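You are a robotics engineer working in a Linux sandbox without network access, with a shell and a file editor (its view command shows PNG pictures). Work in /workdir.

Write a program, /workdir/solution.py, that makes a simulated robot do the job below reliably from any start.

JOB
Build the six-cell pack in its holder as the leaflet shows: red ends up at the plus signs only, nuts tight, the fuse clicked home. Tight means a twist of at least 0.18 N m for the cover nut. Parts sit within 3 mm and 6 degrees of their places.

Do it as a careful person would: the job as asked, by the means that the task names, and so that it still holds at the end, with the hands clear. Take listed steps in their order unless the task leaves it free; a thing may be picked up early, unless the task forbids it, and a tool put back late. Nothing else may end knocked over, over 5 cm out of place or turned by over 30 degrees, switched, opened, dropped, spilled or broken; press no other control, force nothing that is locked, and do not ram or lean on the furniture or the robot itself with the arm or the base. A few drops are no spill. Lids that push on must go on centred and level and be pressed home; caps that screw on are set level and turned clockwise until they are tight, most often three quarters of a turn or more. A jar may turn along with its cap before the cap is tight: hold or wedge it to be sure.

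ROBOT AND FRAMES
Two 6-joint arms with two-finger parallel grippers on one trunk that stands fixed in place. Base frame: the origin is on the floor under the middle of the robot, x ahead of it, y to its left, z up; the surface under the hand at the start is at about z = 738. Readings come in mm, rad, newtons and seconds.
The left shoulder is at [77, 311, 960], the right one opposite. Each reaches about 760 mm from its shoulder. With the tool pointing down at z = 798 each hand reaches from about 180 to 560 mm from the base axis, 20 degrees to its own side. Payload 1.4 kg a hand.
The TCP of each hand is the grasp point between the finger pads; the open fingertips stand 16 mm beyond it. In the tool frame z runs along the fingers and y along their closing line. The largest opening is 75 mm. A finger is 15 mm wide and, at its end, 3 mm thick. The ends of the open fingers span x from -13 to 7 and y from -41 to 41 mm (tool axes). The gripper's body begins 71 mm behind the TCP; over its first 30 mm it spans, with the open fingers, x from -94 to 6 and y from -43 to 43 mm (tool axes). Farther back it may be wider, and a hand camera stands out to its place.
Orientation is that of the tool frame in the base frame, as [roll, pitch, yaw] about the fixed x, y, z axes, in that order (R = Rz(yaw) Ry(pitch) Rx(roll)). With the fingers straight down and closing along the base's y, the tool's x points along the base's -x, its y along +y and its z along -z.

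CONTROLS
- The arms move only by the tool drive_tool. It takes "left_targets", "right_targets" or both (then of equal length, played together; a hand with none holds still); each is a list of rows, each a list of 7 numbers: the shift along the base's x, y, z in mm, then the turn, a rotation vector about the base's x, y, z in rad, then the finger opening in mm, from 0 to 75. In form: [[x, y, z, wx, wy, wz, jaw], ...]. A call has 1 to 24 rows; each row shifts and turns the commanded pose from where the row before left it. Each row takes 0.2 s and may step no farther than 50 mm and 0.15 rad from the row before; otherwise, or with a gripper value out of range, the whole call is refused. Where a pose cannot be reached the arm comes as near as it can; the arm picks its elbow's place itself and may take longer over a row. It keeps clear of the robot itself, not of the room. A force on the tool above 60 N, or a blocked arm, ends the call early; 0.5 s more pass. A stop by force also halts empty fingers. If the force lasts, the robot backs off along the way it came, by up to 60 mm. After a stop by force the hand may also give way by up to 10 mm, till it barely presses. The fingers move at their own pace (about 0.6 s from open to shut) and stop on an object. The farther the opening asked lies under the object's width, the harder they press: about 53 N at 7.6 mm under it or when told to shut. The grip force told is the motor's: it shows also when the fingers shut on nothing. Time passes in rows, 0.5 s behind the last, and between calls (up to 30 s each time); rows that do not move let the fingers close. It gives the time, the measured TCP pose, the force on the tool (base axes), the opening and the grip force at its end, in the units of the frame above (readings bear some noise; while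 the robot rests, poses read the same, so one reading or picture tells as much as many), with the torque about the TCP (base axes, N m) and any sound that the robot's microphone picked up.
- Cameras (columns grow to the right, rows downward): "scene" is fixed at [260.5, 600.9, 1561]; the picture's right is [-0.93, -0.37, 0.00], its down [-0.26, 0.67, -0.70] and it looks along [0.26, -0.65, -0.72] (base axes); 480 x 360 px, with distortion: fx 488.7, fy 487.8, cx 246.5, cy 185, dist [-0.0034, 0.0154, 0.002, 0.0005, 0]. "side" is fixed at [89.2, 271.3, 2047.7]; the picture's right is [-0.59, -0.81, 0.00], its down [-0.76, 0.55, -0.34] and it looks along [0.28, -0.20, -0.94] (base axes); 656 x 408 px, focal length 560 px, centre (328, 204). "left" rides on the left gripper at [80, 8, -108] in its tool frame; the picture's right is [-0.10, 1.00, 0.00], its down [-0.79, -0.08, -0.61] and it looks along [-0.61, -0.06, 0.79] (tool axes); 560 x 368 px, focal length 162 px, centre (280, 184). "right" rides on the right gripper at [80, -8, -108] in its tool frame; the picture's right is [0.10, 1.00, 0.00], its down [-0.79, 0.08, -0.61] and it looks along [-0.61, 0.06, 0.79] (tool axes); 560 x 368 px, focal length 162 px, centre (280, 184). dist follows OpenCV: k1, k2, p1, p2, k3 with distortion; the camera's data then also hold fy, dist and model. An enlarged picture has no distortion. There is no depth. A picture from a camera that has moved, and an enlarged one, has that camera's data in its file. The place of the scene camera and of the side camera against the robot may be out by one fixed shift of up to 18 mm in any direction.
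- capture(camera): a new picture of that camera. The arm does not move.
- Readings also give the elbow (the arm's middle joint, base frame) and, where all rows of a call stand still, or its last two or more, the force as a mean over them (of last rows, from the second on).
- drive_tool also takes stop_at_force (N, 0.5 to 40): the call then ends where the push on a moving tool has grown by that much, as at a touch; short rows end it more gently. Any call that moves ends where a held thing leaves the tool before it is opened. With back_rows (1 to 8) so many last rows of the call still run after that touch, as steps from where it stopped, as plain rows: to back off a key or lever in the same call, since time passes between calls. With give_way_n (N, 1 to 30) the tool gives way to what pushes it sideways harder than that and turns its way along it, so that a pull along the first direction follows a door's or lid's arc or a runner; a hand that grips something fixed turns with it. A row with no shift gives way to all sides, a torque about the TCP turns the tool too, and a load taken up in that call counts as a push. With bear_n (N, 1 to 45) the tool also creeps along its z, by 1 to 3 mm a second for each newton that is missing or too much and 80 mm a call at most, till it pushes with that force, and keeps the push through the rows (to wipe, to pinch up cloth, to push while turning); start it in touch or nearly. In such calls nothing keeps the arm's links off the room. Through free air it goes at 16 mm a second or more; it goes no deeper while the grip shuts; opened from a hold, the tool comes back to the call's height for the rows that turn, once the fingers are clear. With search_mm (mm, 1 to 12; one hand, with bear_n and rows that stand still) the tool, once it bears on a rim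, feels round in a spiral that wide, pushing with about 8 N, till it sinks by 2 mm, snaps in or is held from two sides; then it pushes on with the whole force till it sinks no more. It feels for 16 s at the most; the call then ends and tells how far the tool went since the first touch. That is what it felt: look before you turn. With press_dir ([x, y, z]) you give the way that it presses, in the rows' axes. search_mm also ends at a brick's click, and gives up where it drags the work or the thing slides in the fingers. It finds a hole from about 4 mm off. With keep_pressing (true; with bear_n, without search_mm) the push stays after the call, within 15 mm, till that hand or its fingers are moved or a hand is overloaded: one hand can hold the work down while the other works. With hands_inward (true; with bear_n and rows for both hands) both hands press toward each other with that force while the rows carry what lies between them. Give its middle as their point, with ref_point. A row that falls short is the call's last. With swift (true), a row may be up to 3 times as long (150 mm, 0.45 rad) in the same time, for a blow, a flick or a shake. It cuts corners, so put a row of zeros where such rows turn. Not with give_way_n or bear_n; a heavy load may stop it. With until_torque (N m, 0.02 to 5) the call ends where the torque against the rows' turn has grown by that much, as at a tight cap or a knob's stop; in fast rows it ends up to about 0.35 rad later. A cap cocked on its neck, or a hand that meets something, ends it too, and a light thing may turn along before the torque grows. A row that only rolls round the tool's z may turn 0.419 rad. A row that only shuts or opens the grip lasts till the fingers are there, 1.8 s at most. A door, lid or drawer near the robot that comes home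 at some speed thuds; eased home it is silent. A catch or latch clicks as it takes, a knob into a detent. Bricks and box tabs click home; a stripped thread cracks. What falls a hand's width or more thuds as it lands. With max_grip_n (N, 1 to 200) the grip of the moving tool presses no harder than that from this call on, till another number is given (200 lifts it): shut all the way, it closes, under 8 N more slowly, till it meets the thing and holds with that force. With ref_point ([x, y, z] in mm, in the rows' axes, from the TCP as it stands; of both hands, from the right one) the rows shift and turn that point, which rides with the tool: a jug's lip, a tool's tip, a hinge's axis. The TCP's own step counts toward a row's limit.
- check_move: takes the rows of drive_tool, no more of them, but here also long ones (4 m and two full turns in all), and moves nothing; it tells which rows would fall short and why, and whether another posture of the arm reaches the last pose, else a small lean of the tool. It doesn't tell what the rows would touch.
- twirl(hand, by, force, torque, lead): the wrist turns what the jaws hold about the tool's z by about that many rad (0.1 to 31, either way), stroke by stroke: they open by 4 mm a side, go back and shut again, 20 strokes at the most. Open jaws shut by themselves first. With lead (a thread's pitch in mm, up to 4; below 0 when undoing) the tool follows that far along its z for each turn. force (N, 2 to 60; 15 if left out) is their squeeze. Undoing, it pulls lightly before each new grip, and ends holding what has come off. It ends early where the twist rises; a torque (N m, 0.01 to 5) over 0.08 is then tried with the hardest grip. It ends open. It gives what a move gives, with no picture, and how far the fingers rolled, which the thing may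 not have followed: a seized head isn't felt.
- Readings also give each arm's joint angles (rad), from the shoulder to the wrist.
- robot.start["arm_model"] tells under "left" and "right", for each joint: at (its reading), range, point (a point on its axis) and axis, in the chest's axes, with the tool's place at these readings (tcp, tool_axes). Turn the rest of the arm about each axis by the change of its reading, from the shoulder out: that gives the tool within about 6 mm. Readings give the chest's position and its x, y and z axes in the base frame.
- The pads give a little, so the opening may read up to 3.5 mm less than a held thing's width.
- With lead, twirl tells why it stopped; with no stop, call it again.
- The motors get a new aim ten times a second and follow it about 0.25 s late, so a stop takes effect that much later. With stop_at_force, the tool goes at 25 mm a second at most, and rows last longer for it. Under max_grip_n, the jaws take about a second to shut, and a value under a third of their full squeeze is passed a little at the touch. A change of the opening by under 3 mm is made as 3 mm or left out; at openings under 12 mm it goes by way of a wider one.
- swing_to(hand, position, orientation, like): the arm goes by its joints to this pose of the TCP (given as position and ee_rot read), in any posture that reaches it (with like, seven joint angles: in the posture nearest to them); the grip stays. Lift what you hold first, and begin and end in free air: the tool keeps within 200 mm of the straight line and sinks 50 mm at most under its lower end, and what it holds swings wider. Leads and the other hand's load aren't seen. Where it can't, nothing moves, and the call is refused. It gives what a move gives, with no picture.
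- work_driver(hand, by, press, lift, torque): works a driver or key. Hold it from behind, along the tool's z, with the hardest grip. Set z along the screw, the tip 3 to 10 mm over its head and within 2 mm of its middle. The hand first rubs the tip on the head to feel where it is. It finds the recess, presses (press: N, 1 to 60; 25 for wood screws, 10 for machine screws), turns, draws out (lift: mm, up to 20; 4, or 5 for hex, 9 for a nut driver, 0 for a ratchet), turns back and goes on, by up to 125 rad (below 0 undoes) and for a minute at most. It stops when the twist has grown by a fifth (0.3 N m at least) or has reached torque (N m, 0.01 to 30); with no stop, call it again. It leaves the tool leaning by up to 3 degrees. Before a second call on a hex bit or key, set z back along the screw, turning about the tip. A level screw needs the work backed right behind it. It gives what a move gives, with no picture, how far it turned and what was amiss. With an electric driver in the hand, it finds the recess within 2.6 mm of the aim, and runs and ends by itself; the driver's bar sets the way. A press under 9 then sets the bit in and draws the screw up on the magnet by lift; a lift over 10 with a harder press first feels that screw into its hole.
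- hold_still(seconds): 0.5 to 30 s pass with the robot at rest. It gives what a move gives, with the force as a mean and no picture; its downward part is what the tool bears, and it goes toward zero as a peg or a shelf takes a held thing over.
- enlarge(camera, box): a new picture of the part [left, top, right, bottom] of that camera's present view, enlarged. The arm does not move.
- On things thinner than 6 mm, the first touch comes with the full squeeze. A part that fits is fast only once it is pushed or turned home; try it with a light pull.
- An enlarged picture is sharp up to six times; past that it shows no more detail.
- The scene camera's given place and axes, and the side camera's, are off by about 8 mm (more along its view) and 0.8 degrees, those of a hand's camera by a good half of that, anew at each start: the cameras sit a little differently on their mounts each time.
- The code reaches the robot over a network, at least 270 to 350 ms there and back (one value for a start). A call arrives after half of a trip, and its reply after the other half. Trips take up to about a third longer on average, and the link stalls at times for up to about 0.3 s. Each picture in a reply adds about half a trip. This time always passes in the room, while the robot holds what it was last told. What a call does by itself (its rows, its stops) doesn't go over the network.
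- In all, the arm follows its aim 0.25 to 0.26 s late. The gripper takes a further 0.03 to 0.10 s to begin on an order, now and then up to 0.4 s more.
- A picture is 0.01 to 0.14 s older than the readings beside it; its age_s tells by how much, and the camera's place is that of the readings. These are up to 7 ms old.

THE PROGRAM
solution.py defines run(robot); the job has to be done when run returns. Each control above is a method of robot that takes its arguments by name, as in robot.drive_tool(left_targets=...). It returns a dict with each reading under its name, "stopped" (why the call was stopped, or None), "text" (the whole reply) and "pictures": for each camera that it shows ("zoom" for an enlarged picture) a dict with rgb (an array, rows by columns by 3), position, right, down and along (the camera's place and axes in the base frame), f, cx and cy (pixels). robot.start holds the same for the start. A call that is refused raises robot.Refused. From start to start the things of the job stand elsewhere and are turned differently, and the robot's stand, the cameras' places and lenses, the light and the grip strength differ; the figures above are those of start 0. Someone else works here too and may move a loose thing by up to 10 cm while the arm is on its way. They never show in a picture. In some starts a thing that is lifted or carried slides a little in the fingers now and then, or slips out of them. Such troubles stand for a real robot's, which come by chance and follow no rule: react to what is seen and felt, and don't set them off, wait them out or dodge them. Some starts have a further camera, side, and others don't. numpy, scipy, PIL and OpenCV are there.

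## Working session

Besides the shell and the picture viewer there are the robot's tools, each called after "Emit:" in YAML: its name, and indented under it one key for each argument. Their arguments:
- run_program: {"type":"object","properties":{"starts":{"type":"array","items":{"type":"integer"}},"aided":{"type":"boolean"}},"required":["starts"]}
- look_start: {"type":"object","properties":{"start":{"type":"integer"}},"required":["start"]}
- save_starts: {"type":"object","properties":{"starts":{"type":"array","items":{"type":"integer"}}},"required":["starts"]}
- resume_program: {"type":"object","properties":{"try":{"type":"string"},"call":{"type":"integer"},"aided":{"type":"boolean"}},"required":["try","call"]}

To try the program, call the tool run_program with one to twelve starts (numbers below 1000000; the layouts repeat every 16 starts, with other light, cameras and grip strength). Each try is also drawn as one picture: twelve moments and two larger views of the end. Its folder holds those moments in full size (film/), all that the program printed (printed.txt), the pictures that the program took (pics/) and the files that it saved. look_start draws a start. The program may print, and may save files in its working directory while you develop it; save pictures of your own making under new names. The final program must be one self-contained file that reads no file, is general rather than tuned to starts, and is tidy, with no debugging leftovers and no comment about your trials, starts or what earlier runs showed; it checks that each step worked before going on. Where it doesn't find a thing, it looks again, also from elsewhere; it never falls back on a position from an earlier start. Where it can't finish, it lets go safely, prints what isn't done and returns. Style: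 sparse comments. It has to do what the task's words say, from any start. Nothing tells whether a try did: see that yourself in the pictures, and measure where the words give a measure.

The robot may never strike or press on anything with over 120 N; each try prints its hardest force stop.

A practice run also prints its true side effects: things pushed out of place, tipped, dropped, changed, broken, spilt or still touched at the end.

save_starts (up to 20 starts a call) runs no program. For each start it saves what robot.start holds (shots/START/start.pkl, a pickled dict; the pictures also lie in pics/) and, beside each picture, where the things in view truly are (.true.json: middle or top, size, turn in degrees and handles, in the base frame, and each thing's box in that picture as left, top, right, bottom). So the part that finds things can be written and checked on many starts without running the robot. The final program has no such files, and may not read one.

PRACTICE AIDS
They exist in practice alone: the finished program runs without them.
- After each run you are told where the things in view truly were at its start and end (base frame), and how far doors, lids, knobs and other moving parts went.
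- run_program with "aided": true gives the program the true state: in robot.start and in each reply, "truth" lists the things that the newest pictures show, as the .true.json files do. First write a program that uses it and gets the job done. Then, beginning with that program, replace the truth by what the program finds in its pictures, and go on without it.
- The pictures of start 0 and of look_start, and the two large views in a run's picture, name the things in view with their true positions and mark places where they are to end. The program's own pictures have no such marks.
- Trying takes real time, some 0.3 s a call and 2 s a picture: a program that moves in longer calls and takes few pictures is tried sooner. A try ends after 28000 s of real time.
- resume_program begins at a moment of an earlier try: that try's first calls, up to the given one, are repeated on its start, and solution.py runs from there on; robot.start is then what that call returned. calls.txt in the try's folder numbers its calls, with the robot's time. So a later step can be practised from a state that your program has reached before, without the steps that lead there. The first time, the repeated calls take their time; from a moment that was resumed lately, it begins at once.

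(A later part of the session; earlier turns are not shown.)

```bash
cd /workdir; wc -l src/*.py dev/*.py
```

```text
   135 src/a_geom.py
   325 src/b_vision.py
    64 src/c_shapes.py
   200 src/d_arm.py
   189 src/e_plan.py
   141 src/f_scene.py
   215 src/g_bench.py
   160 src/h_job.py
    40 dev/arm0.py
    42 dev/armerr.py
    13 dev/bias.py
     8 dev/build.py
     9 dev/cal0.py
    18 dev/cal1.py
    22 dev/cal2.py
    25 dev/det.py
    17 dev/feas.py
    27 dev/fitboard.py
    30 dev/fitcase.py
    20 dev/fitcover.py
    42 dev/fitfing.py
    13 dev/fitnut.py
    40 dev/fitparts.py
    18 dev/fric.py
    43 dev/hyst.py
    46 dev/kin.py
    18 dev/kin0.py
    11 dev/layouts.py
    43 dev/lib.py
     8 dev/m.py
    20 dev/mont.py
     9 dev/plot.py
    24 dev/see.py
    62 dev/spy.py
    14 dev/steps.py
    14 dev/tile.py
    34 dev/tri0.py
  2159 total
```

```bash
cd /workdir; cat src/a_geom.py src/b_vision.py
```

```text
"""Builds the six-cell pack: cells, contact board, cover, nuts, fuse."""
import collections
import contextlib
import functools
import itertools
import operator

import cv2
import numpy as np
from scipy.optimize import least_squares
from scipy.spatial import ConvexHull
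from scipy.spatial.transform import Rotation

# ---------------------------------------------------------------- geometry

EX, EY, EZ = np.eye(3)
norm = np.linalg.norm
rad = np.radians
FIRST = operator.itemgetter(0)


def unit(v):
    return v / np.maximum(norm(v, axis=-1, keepdims=True), 1e-9)


def rot(v):
    return Rotation.from_rotvec(v).as_matrix()


def rotvec(R):
    return Rotation.from_matrix(R[:3, :3]).as_rotvec()


def pose(p=(0, 0, 0), R=np.eye(3)):
    T = np.eye(4)
    T[:3, :3], T[:3, 3] = R, p
    return T


def flat(p, yaw=0.0):
    return pose(p, rot(EZ * yaw))


def inv(T):
    return pose(-T[:3, :3].T @ T[:3, 3], T[:3, :3].T)


def apply(T, X):
    return np.asarray(X, float) @ T[:3, :3].T + T[:3, 3]


def twist(v):
    return pose(v[:3], rot(v[3:]))


def untwist(T):
    return np.r_[T[:3, 3], rotvec(T)]


def shifted(T, d):
    return pose(T[:3, 3] + d, T[:3, :3])


def turned(T, v, about):
    return pose(about + rot(v) @ (T[:3, 3] - about), rot(v) @ T[:3, :3])


def between(a, b):
    """The shortest rotation vector that takes direction a to direction b."""
    c = np.cross(a, b)
    return unit(c) * np.arctan2(norm(c), a @ b)


def wrap(a, period=2 * np.pi):
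    return (a + period / 2) % period - period / 2


def heading(v):
    return np.arctan2(v[1], v[0])


def tool(p, yaw, tilt):
    """Fingers closing level, leaning by tilt toward the heading yaw."""
    return pose(p, rot(EZ * yaw) @ rot(-EY * tilt) @ np.diag([-1.0, 1.0, -1.0]))


# -------------------------------------------------------------- kinematics

SIDE = {"left": 1.0, "right": -1.0}
Q_LOW = np.array([-2.58, -1.535, 0.55, -1.535, 0.035, -2.059])
Q_HIGH = np.array([3.01, 2.059, 3.054, 1.535, 3.106, 2.059])
FLANGE = pose((-44, 0, -166.3), np.diag([-1.0, 1.0, -1.0]))


def links(hand, q):
    s, a = SIDE[hand], q - np.pi / 2
    steps = [((60, 300 * s, 960), -s * q[0] * EZ), ((20, 0, 0), q[1] * EY), ((0, 0, 264), a[2] * EY),
             ((245, 0, 60), a[3] * EY), ((0, 0, -74), s * a[4] * EX), ((0, 0, 0), s * q[5] * EZ)]
    turns = rot([v for _, v in steps])
    frames = [pose(p, R) for (p, _), R in zip(steps, turns)] + [FLANGE]
    return list(itertools.accumulate(frames, np.matmul))


def forward(hand, q):
    return links(hand, q)[-1]


def levers(hand, q):
    """Takes a force and torque at the tool (N, N m) to the torques in the joints."""
    frames, s = np.array(links(hand, q)), SIDE[hand]
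    axes = np.einsum("nij,nj->ni", frames[:6, :3, :3], (-s * EZ, EY, EY, EY, s * EX, s * EZ))
    return np.c_[np.cross(axes, frames[6, :3, 3] - frames[:6, :3, 3]) / 1000, axes]


def joints(hand, T):
    s, fore = SIDE[hand], np.hypot(245, 60)
    wrist = T[:3, 3] - 166.3 * T[:3, 2] - 44 * T[:3, 0] - (60, 300 * s, 960)
    azimuth = heading(wrist)
    wrist, x, z = np.array([wrist, T[:3, 0], T[:3, 2]]) @ rot(EZ * azimuth)
    pitch, lean = np.arctan2(-z[0], -z[2]), np.arcsin(np.clip(z[1], -1, 1))
    out, up = wrist[0] + 74 * np.sin(pitch) - 20, wrist[2] + 74 * np.cos(pitch)
    span = np.hypot(out, up)
    if not 60 < span < 264 + fore:
        return None
    shoulder = np.arctan2(out, up) - np.arccos((264**2 + span**2 - fore**2) / (2 * 264 * span))
    elbow = np.pi - np.arccos((264**2 + fore**2 - span**2) / (2 * 264 * fore)) + np.arctan2(60, 245)
    x = x @ rot(EY * pitch) @ rot(EX * lean)
    return np.array([-s * azimuth, shoulder, elbow, pitch - shoulder - elbow + np.pi,
                     np.pi / 2 + s * lean, s * heading(-x)])


def leeway(hand, T):
    """How far (rad) the tightest joint is from its end at this pose."""
    q = joints(hand, T)
    return -1.0 if q is None else min((q - Q_LOW).min(), (Q_HIGH - q).min())


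# ------------------------------------------------- shapes and model fitting

PAINT = {
    "table": (125, 125, 128), "wood": (205, 160, 122), "block": (170, 138, 88), "white": (228, 228, 228),
    "case": (74, 74, 77), "hole": (22, 22, 22), "red": (200, 52, 50), "yellow": (235, 205, 85),
    "teal": (45, 125, 140), "green": (45, 125, 75), "orange": (245, 140, 50), "brass": (150, 120, 40),
    "lid": (68, 70, 75), "glass": (125, 140, 148), "finger": (38, 38, 38), "metal": (np.nan,) * 3,
}


def tone(rgb):
    return np.log(np.asarray(rgb, np.float32) + 14.0)


class Solid:
    """A convex piece: its bounding planes, and points along the edges that are worth looking for."""

    def __init__(self, corners, paint, lines=(), step=1.5):
        self.corners = np.array(corners, float)
        planes = ConvexHull(self.corners).equations
        planes = planes[np.unique(planes.round(5), axis=0, return_index=True)[1]]
        self.normals, self.offsets = planes[:, :3], -planes[:, 3]
        self.middle = self.corners.mean(0)
        self.radius = norm(self.corners - self.middle, axis=1).max()
        self.paint = np.array(PAINT[paint], float)
        self.points, self.tangents, self.barrel = np.zeros((0, 3)), np.zeros((0, 3)), None
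        for a, b in lines:
            a, b = np.array(a, float), np.array(b, float)
            n = max(2, int(round(norm(b - a) / step)))
            self.add(a + np.outer((np.arange(n) + 0.5) / n, b - a), np.tile(unit(b - a), (n, 1)))

    def add(self, points, tangents):
        self.points, self.tangents = np.vstack([self.points, points]), np.vstack([self.tangents, tangents])

    def edges(self, eye):
        if self.barrel is None:
            return self.points, self.tangents
        x, y, r, heights = self.barrel
        to_eye = eye[:2] - (x, y)
        spread = np.arccos(min(1.0, r / max(norm(to_eye), 1e-6)))
        sides = [np.c_[np.tile((x + r * np.cos(a), y + r * np.sin(a)), (len(heights), 1)), heights]
                 for a in (heading(to_eye) - spread, heading(to_eye) + spread)]
        return np.vstack([self.points, *sides]), np.vstack([self.tangents, np.tile(EZ, (2 * len(heights), 1))])


def box(middle, size, paint, step=1.5, quiet=False):
    signs = np.array(list(itertools.product((-1, 1), repeat=3)))
    corners = np.array(middle) + signs * np.array(size) / 2
    thin = int(np.argmin(size))
    lines = [(corners[i], corners[j]) for i, j in itertools.combinations(range(8), 2)
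             if (signs[i] != signs[j]).sum() == 1
             and (size[thin] > 0.3 or signs[i, thin] == signs[j, thin] == np.sign(middle[thin]))]
    return Solid(corners, paint, () if quiet else lines, step)


def drum(x, y, r, z0, z1, paint, step=1.5, rims=(0, 1), sides=True):
    a = np.arange(24) * np.pi / 12
    solid = Solid([(x + r * np.cos(t), y + r * np.sin(t), z) for t in a for z in (z0, z1)], paint)
    a = np.linspace(0, 2 * np.pi, max(12, int(round(2 * np.pi * r / step))), endpoint=False)
    for z in np.array((z0, z1))[list(rims)]:
        solid.add(np.c_[x + r * np.cos(a), y + r * np.sin(a), 0 * a + z], np.c_[-np.sin(a), np.cos(a), 0 * a])
    if sides:
        n = max(2, int(round((z1 - z0) / step)))
        solid.barrel = (x, y, r, z0 + (z1 - z0) * (np.arange(n) + 0.5) / n)
    return solid


def spot(x, y, r, z, paint, step=1.2):
    return drum(x, y, r, z - 0.05, z + 0.05, paint, step, rims=(1,), sides=False)


def corners_of(shape):
    return np.vstack([s.corners for s in shape])


def cast(shape, T, eye, rays, grow=0.0):
    """Distance to the first hit along each unit ray, and the colour expected there."""
    eye, rays = apply(inv(T), eye), rays @ T[:3, :3]
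    depth, colour = np.full(len(rays), np.inf), np.tile(np.array(PAINT["table"], float), (len(rays), 1))
    middles, radii = np.array([s.middle for s in shape]) - eye, np.array([s.radius for s in shape]) + 2 * abs(grow)
    passing = (middles @ rays.T) ** 2 > ((middles**2).sum(1) - radii**2)[:, None]
    for i in np.flatnonzero(passing.any(1)):
        s, near = shape[i], np.flatnonzero(passing[i])
        slope = rays[near] @ s.normals.T
        t = (s.offsets + grow - s.normals @ eye) / np.where(abs(slope) < 1e-9, 1e-9, slope)
        enter = np.where(slope < 0, t, -np.inf)
        first = enter.max(1)
        hit = (first < np.where(slope >= 0, t, np.inf).min(1)) & (first > 0) & (first < depth[near])
        upward = s.normals[enter[hit].argmax(1)] @ T[2, :3]
        depth[near[hit]] = first[hit]
        colour[near[hit]] = np.outer(0.58 + 0.42 * np.clip(upward, -0.3, 1), s.paint)
    return depth, colour


def camera_pose(picture):
    U, _, V = np.linalg.svd(np.c_[picture["right"], picture["down"], picture["along"]])
    return pose(picture["position"], U @ V)


class View:
    """One picture, with the true pose of its camera."""

    def __init__(self, picture, T):
        self.picture, self.rgb, self.T = picture, picture["rgb"], T
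        self.f = np.full(2, float(picture["f"]))
        self.centre = np.array([picture["cx"], picture["cy"]]) - 0.5
        self.size = np.array(self.rgb.shape[1::-1])

    def smooth(self):
        return cv2.GaussianBlur(self.rgb.astype(np.float32), (0, 0), 0.7)

    def shades(self):
        """Each pixel's colour against that of the grey table."""
        shades = tone(self.smooth)
        return shades - np.median(shades[::8, ::8], axis=(0, 1))

    def project(self, X):
        c = apply(inv(self.T), X)
        return self.centre + self.f * c[..., :2] / np.maximum(c[..., 2:], 1.0)

    def rays(self, uv):
        xy = (np.asarray(uv, float) - self.centre) / self.f
        return unit(np.concatenate([xy, np.ones_like(xy[..., :1])], -1)) @ self.T[:3, :3].T

    def on_level(self, uv, z):
        d = self.rays(uv)
        return self.T[:3, 3] + d * (z - self.T[2, 3]) / np.minimum(d[..., 2:], -1e-3)

    def inside(self, uv, border=3):
        return ((uv >= border) & (uv < self.size - 1 - border)).all(-1)

    def sample(self, image, uv):
        uv = uv.astype(np.float32)
        return cv2.remap(image, uv[..., 0], uv[..., 1], cv2.INTER_LINEAR, borderMode=cv2.BORDER_REPLICATE)


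def shape_edges(shape, eye):
    return map(np.vstack, zip(*(s.edges(eye) for s in shape)))


class Outline:
    """The edges of a shape that a view should show, each with the change of colour across it.

    Faint edges may or may not show, as the light falls.
    """

    def __init__(self, view, shape, T, others=(), border=3):
        eye = view.T[:3, 3]
        points, tangents = shape_edges(shape, apply(inv(T), eye))
        X = apply(T, points)
        uv, reach = view.project(X), norm(X - eye, axis=1)
        along = view.project(X + 0.1 * tangents @ T[:3, :3].T) - uv
        keep = np.flatnonzero(view.inside(uv, border) & (norm(along, axis=1) > 0.025 * view.f[0] / reach))
        for body, at, grow in [(shape, T, -0.12), *others]:
            keep = keep[cast(body, at, eye, unit(X[keep] - eye), grow)[0] > reach[keep] - 0.3]
        normal = unit(along[keep]) @ [[0, 1], [-1, 0]]
        rays = view.rays(np.vstack([uv[keep] + 1.3 * normal, uv[keep] - 1.3 * normal]))
        depth, colour = cast(shape, T, eye, rays)
        for body, at, _ in others:
            d, c = cast(body, at, eye, rays)
            behind = (d < depth) & (d > np.tile(reach[keep], 2))
            depth[behind], colour[behind] = d[behind], c[behind]
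        change = np.subtract(*np.split(tone(colour), 2))
        self.faint = norm(change, axis=1) < 0.25
        self.change = np.nan_to_num(unit(change)) * ~self.faint[:, None]
        self.index, self.points, self.uv, self.normal = keep, points[keep], uv[keep], normal

    def match(self, change, some=slice(None)):
        """How well each measured change of colour (edges by anything by 3) suits its edge, 0 to 1."""
        size = norm(change, axis=-1)
        agree = np.einsum("n...c,nc->n...", change, self.change[some]) / (size + 1e-6)
        agree[~self.change[some].any(1)] = 0.75
        return size / (size + 0.12) * np.clip(0.25 + 0.85 * agree, 0, 1)

    def candidates(self, view, span):
        """Offsets along the normals at which the picture has an edge, and their worth."""
        steps = np.arange(-span - 2, span + 2.1, 0.5)
        line = self.uv[:, None] + steps[:, None] * self.normal[:, None]
        side = (self.normal @ [[0, 1], [-1, 0]])[:, None]
        profile = sum(view.sample(view.smooth, line + k * side) for k in (-1.2, 0, 1.2)) / 3
        slope = norm(profile[:, 2:] - profile[:, :-2], axis=-1)
        before, here, after = slope[:, 1:-3], slope[:, 2:-2], slope[:, 3:-1]
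        shades = tone(profile)
        worth = self.match(shades[:, 6:] - shades[:, :-6]) * ((here >= before) & (here > after))
        bend = np.minimum(before - 2 * here + after, -1e-6)
        return steps[3:-3] + 0.25 * np.clip((before - after) / bend, -1, 1), np.where(worth > 0.25, worth, 0)


def pixel_slopes(view, T, points):
    """How each point's pixel moves when the body is shifted and turned in its own axes."""
    M = inv(view.T) @ T
    c = apply(M, points)
    J = np.zeros((len(c), 2, 3))
    J[:, 0, 0], J[:, 1, 1] = view.f[0] / c[:, 2], view.f[1] / c[:, 2]
    J[:, :, 2] = -view.f * c[:, :2] / c[:, 2:] ** 2
    J = J @ M[:3, :3]
    return np.concatenate([J, np.cross(points[:, None], J)], axis=2)


def carried(cov, T, frame):
    """Covariance of a body's pose (own axes) that rides on a frame whose pose has covariance cov."""
    M = inv(T) @ frame
    A = np.kron(np.eye(2), M[:3, :3])
    A[:3, 3:] = np.cross(M[:3, 3], M[:3, :3].T).T
    return A @ cov @ A.T


def spread(shift, turn, T=np.eye(4), frame=np.eye(4)):
    """The same for a frame that is unsure by shift (mm) and turn (deg)."""
    return carried(np.diag(np.r_[np.ones(3) * shift, np.ones(3) * rad(turn)] ** 2), T, frame)


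def blend(estimates):
    """The likeliest pose, given several (pose, covariance) estimates of it."""
    origin = estimates[0][0]
    weights = [np.linalg.inv(cov) for _, cov in estimates]
    pulls = [W @ untwist(inv(origin) @ T) for W, (T, _) in zip(weights, estimates)]
    return origin @ twist(np.linalg.solve(sum(weights), sum(pulls)))


class Fit:
    """score: the share of the expected edges that were found. info: what they tell about the pose."""

    def __init__(self, T, count=0, expected=0, info=np.zeros((6, 6))):
        self.T, self.count, self.expected, self.info = T, count, expected, info
        self.score = count / max(1, expected)
        self.good = self.score > 0.5 and count > 25

    def cov(self, prior=1e4 * np.eye(6)):
        return np.linalg.inv(self.info + np.linalg.inv(prior))


def refine(views, shape, T, cov, others=(), spans=(8, 4, 2.5), prior=None):
    """Pulls a pose onto the edges in the views."""
    prior, stiffness = T if prior is None else prior, np.linalg.inv(cov)
    for span in spans:
        seen = []
        for view in views:
            outline = Outline(view, shape, T, others)
            if len(outline.uv):
                J = np.einsum("nk,nkj->nj", outline.normal, pixel_slopes(view, T, outline.points))
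                seen.append((J, outline.faint[:, None], *outline.candidates(view, span)))
        if not seen:
            return Fit(T)
        J, faint, offsets, worth = map(np.vstack, zip(*seen))
        worth = worth * np.where(faint, 0.7 * (span < 6), 1)
        rows, step, drift = np.arange(len(J)), np.zeros(6), untwist(inv(prior) @ T)
        for width in np.geomspace(0.6 * span, max(0.6, 0.15 * span), 8):
            miss = offsets - (J @ step)[:, None]
            weight = worth / (1 + (miss / width) ** 2) ** 2
            best = weight.argmax(1)
            miss, weight = miss[rows, best], weight[rows, best] / max(3.0, width**2)
            info = J.T @ (J * weight[:, None])
            step += np.linalg.solve(info + stiffness, J.T @ (weight * miss) - stiffness @ (drift + step))
        T = T @ twist(step)
    found = ((abs(miss) < 1.0) & (worth[rows, best] > 0.3))[~faint[:, 0]]
    return Fit(T, int(found.sum()), len(found), info)


def nudged(view, T, point, shift, cov):
    """The likeliest pose that moves the pixel of one of the body's points by shift."""
    goal = view.project(apply(T, point)) + shift
    for _ in range(3):
        J = pixel_slopes(view, T, point[None])[0]
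        T = T @ twist(cov @ J.T @ np.linalg.solve(J @ cov @ J.T + np.eye(2), goal - view.project(apply(T, point))))
    return T


def edge_maps(rgb, scale):
    """For each pixel: the change of colour along x and along y, and the direction of its edge (doubled)."""
    shades = cv2.GaussianBlur(tone(rgb), (0, 0), 0.75 * scale)
    gx, gy = (cv2.Sobel(shades, cv2.CV_32F, *d) * np.float32(0.3 * scale) for d in ((1, 0), (0, 1)))
    xx, xy, yy = (np.einsum("ijc,ijc->ij", a, b)[..., None] for a, b in ((gx, gx), (gx, gy), (gy, gy)))
    size = np.sqrt(xx + yy + 1e-9)
    return np.dstack([gx, gy, (xx - yy) / size, 2 * xy / size]) / (size + 0.12)


def slide(view, shape, guesses, reach, others, keep):
    """Slides each guess across the picture by up to reach (px); gives the best as (guess, point on it, shift)."""
    cell = int(reach / 16) + 1
    reach = cell * (int(reach / cell) + 1)
    outlines = [(T, o) for T in guesses if (~(o := Outline(view, shape, T, others)).faint).sum() >= 12]
    if not outlines:
        return []
    uv = np.vstack([o.uv for _, o in outlines]).round().astype(int)
    low, size = uv.min(0), np.ptp(uv, axis=0) + 2 * reach + 1
    maps = edge_maps(cv2.getRectSubPix(view.rgb, size, low - reach + (size - 1) / 2), max(1.5, cell))
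    shifts, results = np.dstack(np.meshgrid(*[np.arange(-reach, reach + 1, cell)] * 2)).reshape(-1, 2), []
    for T, outline in outlines:
        some = np.flatnonzero(~outline.faint)
        some = some[np.unique(np.linspace(0, len(some) - 1, 200).astype(int))]
        (nx, ny), change = outline.normal[some].T[..., None], outline.change[some]
        weights = np.float32(np.hstack([nx * change, ny * change, nx**2 - ny**2, 2 * nx * ny])) / len(some) ** 0.8
        score = sum(maps[y:y + 2 * reach + 1:cell, x:x + 2 * reach + 1:cell] @ w
                    for (x, y), w in zip(outline.uv[some].round().astype(int) - low, weights)).ravel()
        for _ in range(min(keep, 3)):
            k = score.argmax()
            results.append((score[k], T, outline.points.mean(0), shifts[k]))
            score[norm(shifts - shifts[k], axis=1) < 2 + 2 * cell] = -1
    return [result[1:] for result in sorted(results, key=FIRST, reverse=True)[:keep]]


def locate(view, shape, guesses, cov, slack, others=(), keep=3):
    """The best fit among the guesses, which may be off by slack (mm)."""
    reach = slack * view.f[0] / max(40.0, apply(inv(view.T), guesses[0][:3, 3])[2])
    fits = [refine([view], shape, nudged(view, *result, cov), cov, others, (max(6.0, reach / 6), 5, 2.5), result[0])
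            for result in slide(view, shape, guesses, reach, others, keep)]
    return max(fits, key=lambda f: f.score * np.sqrt(f.count), default=Fit(guesses[0]))


def agreement(view, shape, T, others):
    """The share of a shape's image that has the hue it should have."""
    uv, eye = view.project(apply(T, corners_of(shape))), view.T[:3, 3]
    uv = np.dstack(np.meshgrid(*np.linspace(uv.min(0), uv.max(0), 30).T)).reshape(-1, 2)
    depth, colour = cast(shape, T, eye, view.rays(uv))
    shown = np.isfinite(depth + colour[:, 0]) & view.inside(uv)
    for body, at, grow in others:
        shown &= cast(body, at, eye, view.rays(uv), grow)[0] > depth
    wanted, seen = (c[shown] - c[shown].mean(1, keepdims=True) for c in (tone(colour), view.sample(view.shades, uv[None])[0]))
    alike = (norm(unit(seen) - unit(wanted), axis=1) < 0.7) & (norm(seen, axis=1) > 0.2 * norm(wanted, axis=1))
    return np.where(norm(wanted, axis=1) > 0.2, alike, norm(seen, axis=1) < 0.3).sum() / max(1, shown.sum())
```

```bash
cd /workdir; cat src/c_shapes.py src/d_arm.py
```

```text
# ---------------------------------------------------------------- the things
# Holder and case: origin on the plate under the case's middle, x toward the yellow plug, signs at -y.

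PLATE, DECK, PITCH, POST, POST_TOP = 8.6, 30.3, 24.5, 46.0, 95.2
CELL_R, CELL_H, CELL_SEAT = 10.5, 70.0, 4.0
BOARD_W, BOARD_H, COVER_H, SOCKET_H, NUT_H = 49.0, 6.0, 54.3, 12.0, 12.0
BOTH = (-1, 1)

HOLDER = [box((0, 0, -PLATE / 2), (159.2, 109.7, PLATE), "wood", 2.5)]
HOLDER += [drum(71 * s, 46.3 * t, 3.5, 0, 1.5, "metal", rims=(1,), sides=False) for s in BOTH for t in BOTH]
HOLDER += [box((0, 33.6 * s, 4.6), (121, 4, 9.2), "white", 2.5) for s in BOTH]
HOLDER += [box((58.5 * s, 0, 4.6), (4, 63.2, 9.2), "white", 2.5) for s in BOTH]

CASE = [box((0, 0, DECK / 2), (109.3, 59.7, DECK), "case", 2), box((59.2, 0, 22), (9, 15.6, 8.2), "yellow")]
CASE += [drum(POST * s, 0, 2.35, DECK, POST_TOP, "metal", 2, rims=(1,)) for s in BOTH]
CASE += [spot(i * PITCH, s * PITCH / 2, 11.77, DECK, "hole", 2) for i in (-1, 0, 1) for s in BOTH]
CASE += [box((i * PITCH, -29.85, 20.1), (16.1, 0.1, 14.2), "red" if i else "white") for i in (-1, 0, 1)]
CASE += [box((s * PITCH, -29.85, 20.1), size, "white") for s in BOTH for size in ((10.5, 0.2, 2.7), (2.7, 0.2, 10.5))]
CASE += [box((0, -29.85, 20.1), (10.4, 0.2, 2.5), "hole")]

PLUS_CELL = [drum(0, 0, CELL_R, 0, 58.2, "teal"), drum(0, 0, CELL_R, 58.2, 68.3, "red", rims=()),
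             drum(0, 0, 9.75, 68.3, 69.8, "red", 1, rims=(1,), sides=False), spot(0, 0, 8.05, 69.8, "white", 1),
             drum(0, 0, 4.0, 69.8, 70.4, "metal", 1, rims=(1,), sides=False)]
MINUS_CELL = [drum(0, 0, CELL_R, 0.5, 11.8, "red"), drum(0, 0, CELL_R, 11.8, 69, "teal", rims=()),
              drum(0, 0, 9.75, 69, 70, "teal", 1, rims=(1,), sides=False), spot(0, 0, 8.03, 70, "metal", 0.7)]

BOARD = [box((0, 0, BOARD_H / 2), (102, BOARD_W, BOARD_H), "white"), box((0, 0, 6.75), (77.9, 46.8, 1.5), "green")]
BOARD += [box((i * PITCH, 0, 7.75), (6.9, 31.9, 0.5), "metal") for i in (-1, 0, 1)]
BOARD += [box((12.3 * s, 12 * t, 8.2), (6, 6, 0.1), "case") for s in BOTH for t in BOTH]
BOARD += [drum(POST * s, 0, 4.7, BOARD_H, 8.1, "brass", 1, sides=False) for s in BOTH]
BOARD += [spot(POST * s, 0, 2.8, 8.1, "metal", 1) for s in BOTH]
BOARD += [box((45, 15.45 * s, 7), (11, 15.9, 2), "yellow") for s in BOTH]

COVER = [box((0, 0, 25.9), (110.2, 58, 51.8), "glass", 2), box((0, 0, 53.05), (110.2, 58, 2.5), "lid"),
         box((0, 0, COVER_H + SOCKET_H / 2), (32.7, 10.5, SOCKET_H), "lid", 1)]
COVER += [spot(POST * s, 0, 3.05, COVER_H, "metal", 0.8) for s in BOTH]

NUT = [drum(0, 0, 8.45, 0, 1, "red", 0.8, rims=(0,), sides=False), drum(0, 0, 9, 1, 10.6, "red", 0.8, rims=()),
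       drum(0, 0, 8, 10.6, NUT_H, "red", 0.8, rims=(1,), sides=False), spot(0, 0, 2.8, NUT_H, "hole", 0.7)]

FUSE = [box((0, 0, 10.1), (29, 9, 20.2), "orange", 1)] + [box((7.9 * s, 0, -5.75), (7.6, 1, 11.5), "metal", 1) for s in BOTH]

CELL_BLOCK = [box((0, 0, 13), (223.5, 51.8, 26), "block", 3)] + [spot(36 * i - 90, 0, 12, 26, "brass", 2) for i in range(6)]
FUSE_BLOCK = [box((0, 0, 3.4), (56, 45.7, 6.8), "block"), box((0, 0, 12.6), (36.7, 14.3, 11.7), "block")]


@functools.cache
def fingers(opening):
    """Both fingers in the tool frame."""
    shape = []
    for s in BOTH:
        def at(x, out, z):
            return x, s * (opening / 2 + 0.0236 * (16 - z) + out), z

        tip, heel, bend, back = at(5.5, 0, 16), at(-5.5, 0, 16), at(-21, 0, 0), at(-52.5, 0, -45)
        outer, knee, root = at(5.5, 3, 16), at(6, 6.8, -10.8), at(7, 24.7, -62)
        shape.append(Solid([tip, heel, bend, back, outer, knee, at(-5.5, 3, 16), at(-21, 4.2, 0), at(-52.5, 5.7, -45),
                            at(6.7, 0, -45), at(6.7, 6.8, -45)], "finger",
                           [(tip, heel), (heel, bend), (bend, back), (outer, knee), (tip, outer)], 0.6))
        shape.append(Solid([knee, root, at(6, 0, -10.8), at(7, 0, -62), at(-60, 0, -62), at(-60, 24.7, -62)], "finger",
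                           [(knee, root)]))
    return shape


# ------------------------------------------------------------------ one arm

STIFFNESS = np.array([80.0, 80.0, 80.0, 10.0, 10.0, 10.0])
DROOP = np.array([1, 1.01, 1, 0.993, 1, 1])
NO_LOAD = np.zeros(6)


class Setback(Exception):
    """A step did not come off."""


class Stopped(Setback):
    """A move was ended early."""


def glide(A, B, step, least=1):
    """Poses along the straight way from A to B, at most step (mm) apart."""
    shift, turn = B[:3, 3] - A[:3, 3], rotvec(B @ inv(A))
    n = max(least, int(max(norm(shift), 280 * norm(turn)) / step) + 1)
    return [pose(A[:3, 3] + t * shift, rot(t * turn) @ A[:3, :3]) for t in np.arange(1, n + 1) / n]


def sweep(hand, A, B, step):
    """The same with the joints turning evenly, easing in and out."""
    qa, qb = joints(hand, A), joints(hand, B)
    for n in itertools.count(1):
        path = [forward(hand, qa + (qb - qa) * (1 - np.cos(t)) / 2) for t in np.linspace(0, np.pi, n + 1)]
        if all(len(glide(a, b, step)) == 1 for a, b in itertools.pairwise(path)):
            return path[1:]


def wrench(force, arm=(0, 0, 0), torque=(0, 0, 0)):
    """A load for the tool to exert: a force that acts at arm (mm) from it, and a torque."""
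    return np.r_[force, np.cross(arm, force) / 1000 + torque]


class Arm:
    """Works in true poses: the offsets of the joints and of the camera's mount are learnt from pictures.

    The joints are springs, so a load is exerted by aiming each of them that much beyond the goal.
    """

    def __init__(self, robot, hand):
        self.robot, self.hand, self.reply = robot, hand, robot.start
        self.lens = robot.start["pictures"][hand]
        self.errors, self.jaw, self.held, self.hold = np.zeros(12), 75.0, None, None
        self.relax()
        self.mount = inv(self.T) @ camera_pose(self.lens)

    def read(self, name):
        return np.array(self.reply[f"{self.hand}_{name}"], float)

    @property
    def reading(self):
        return pose(self.read("position"), Rotation.from_euler("xyz", self.read("ee_rot")).as_matrix())

    @property
    def T(self):
        return forward(self.hand, DROOP * joints(self.hand, self.reading) + self.errors[:6])

    @property
    def eye(self):
        """The camera in the tool frame."""
        return self.mount @ twist(self.errors[6:])

    @property
    def width(self):
        return float(self.read("width"))

    def relax(self):
        self.aim, self.goal, self.sag, self.load = self.reading, self.T, np.zeros(6), NO_LOAD

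    def play(self, path, loads=None, **options):
        """Drives through the poses, with a load for each, on top of the held thing's weight."""
        rows, aim, borne = [], self.aim, wrench(EZ * (self.held.kind.weight if self.held else 0))
        for T, load in zip(path, loads or [self.load] * len(path)):
            q = joints(self.hand, T)
            if q is None:
                raise Setback("a place is out of reach")
            q = (q - self.errors[:6]) / DROOP + self.sag + levers(self.hand, q) @ (load + borne) / STIFFNESS
            for step in glide(aim, forward(self.hand, q), 41):
                rows.append([*(step[:3, 3] - aim[:3, 3]), *rotvec(step @ inv(aim)), self.jaw])
                aim = step
        for i in range(0, len(rows), 24):
            self.send(rows[i:i + 24], **options)
        self.aim, self.goal, self.load = aim, T, load

    def send(self, rows, **options):
        self.reply = self.robot.drive_tool(**{f"{self.hand}_targets": np.array(rows, float).tolist()}, **options)
        if self.reply["stopped"]:
            self.relax()
            raise Stopped(f"the {self.hand} arm was stopped ({self.reply['stopped']})")

    def move(self, T, step=20, load=None, rows=1, **options):
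        """Straight to a pose, the load changing evenly on the way."""
        path = glide(self.goal, T, step, rows)
        loads = np.linspace(self.load, self.load if load is None else load, len(path) + 1)[1:]
        self.play(path, list(loads), **options)

    def shift(self, d, step=20, **options):
        self.move(shifted(self.goal, d), step, **options)

    def wiggle(self, radius):
        t = np.linspace(0, 1, 24)
        spiral = radius * np.sin(np.pi * t**1.6) * np.exp(6j * np.pi * t)
        self.play([shifted(self.goal, (z.real, z.imag, 0)) for z in spiral])

    def settle(self):
        """Takes the place where the tool has come to rest as its goal."""
        self.sag = np.clip(self.sag + joints(self.hand, self.goal) - joints(self.hand, self.T), -0.02, 0.02)
        self.goal = self.T

    def trim(self, within=1.5, tries=3):
        """Takes up what the soft joints leave between the tool and its goal."""
        goal = self.goal
        for _ in range(tries):
            miss = untwist(inv(goal) @ self.T)
            if max(norm(miss[:3]), 100 * norm(miss[3:])) < within:
                break
            self.settle()
            self.move(goal)

    def grip(self, jaw):
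        self.jaw = min(jaw, 75.0)
        if abs(self.width - self.jaw) > 1:
            self.send([[0] * 6 + [self.jaw]])

    def check_grip(self):
        if self.held is None or self.width < 5:
            self.held = None
            raise Setback("the part has slipped out of the fingers")

    def let_go(self, spare):
        self.grip(self.width + spare + 1)
        self.held = None
        self.shift(45 * EZ, 12, load=NO_LOAD)

    def look(self, points, pad=3):
        """An enlarged picture that holds these points, as far as the camera can see them."""
        whole = View(self.lens, self.T @ self.eye)
        uv = np.clip(whole.project(points), 0, whole.size)
        size = whole.size * np.clip(((np.ptp(uv, axis=0) + 2 * pad) / whole.size).max(), 1 / 6, 1)
        corner = np.clip((uv.min(0) + uv.max(0) - size) / 2, 0, whole.size - size)
        return self.zoom(np.r_[corner, corner + size])

    def zoom(self, frame):
        return self.view(self.robot.enlarge(camera=self.hand, box=np.rint(frame).astype(int).tolist())["pictures"]["zoom"])

    def panorama(self):
        """All that the camera sees below the fingers, put together from six enlarged pictures."""
        whole, slots = View(self.lens, None), []
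        for row, column in itertools.product(range(2), range(3)):
            corner = whole.size * (column, row)
            tile = self.zoom(np.r_[corner, corner + whole.size] / 3)
            scale = 3 * whole.f / tile.f
            warp = np.c_[np.diag(scale), 3 * whole.centre + 1 - corner - scale * tile.centre]
            slots.append(cv2.warpAffine(tile.rgb, warp, whole.size, borderMode=cv2.BORDER_REPLICATE))
        rgb = np.vstack([np.hstack(slots[:3]), np.hstack(slots[3:])])
        return self.view({**tile.picture, "rgb": rgb, **{key: 3 * self.lens[key] for key in ("f", "cx", "cy")}})

    def view(self, picture):
        q = DROOP * joints(self.hand, camera_pose(picture) @ inv(self.mount))
        view = View(picture, forward(self.hand, q + self.errors[:6]) @ self.eye)
        view.arm, view.q, view.tool = self, q, view.T @ inv(self.eye)
        return view


class Calibration:
    """Solves for both arms' errors and the holder's pose from sightings of the holder and the fingers."""
    SIGMA = np.r_[[0.04] * 6, [4.0] * 3, [0.01] * 3]

    def __init__(self, arms):
        self.arms, self.sightings, self.holder = arms, [], None

    def add(self, view, fit, on_hand=False):
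        slack = spread(0.4, 0.5) if on_hand else spread(0.7, 0.1, fit.T, view.tool)
        self.sightings.append((view.arm, None if on_hand else view.q, inv(fit.T) @ view.T,
                               np.linalg.inv(np.linalg.cholesky(2 * fit.cov() + slack))))
        if self.holder is None and not on_hand:
            self.holder = flat(fit.T[:3, 3], heading(fit.T[:3, 0]))
        start = np.r_[np.zeros(4), *(a.errors for a in self.arms)]
        best = least_squares(self.misfit, start, method="lm", x_scale="jac", ftol=1e-2).x
        for a, errors in zip(self.arms, best[4:].reshape(-1, 12)):
            a.goal = forward(a.hand, joints(a.hand, a.goal) + (errors - a.errors)[:6])
            a.errors = errors
        if self.holder is not None:
            self.holder = self.holder @ flat(best[:3], best[3])

    def misfit(self, v):
        errors = dict(zip(self.arms, v[4:].reshape(-1, 12)))
        rest = [v[:4] / (100, 100, 100, 1), *(e / self.SIGMA for e in errors.values())]
        for arm, q, camera, whiten in self.sightings:
            eye = arm.mount @ twist(errors[arm][6:])
            if q is not None:
                eye = inv(self.holder @ flat(v[:3], v[3])) @ forward(arm.hand, q + errors[arm][:6]) @ eye
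            miss = whiten @ untwist(camera @ inv(eye))
            rest.append(miss / (1 + (miss / 4) ** 2) ** 0.2)
        return np.concatenate(rest)
```

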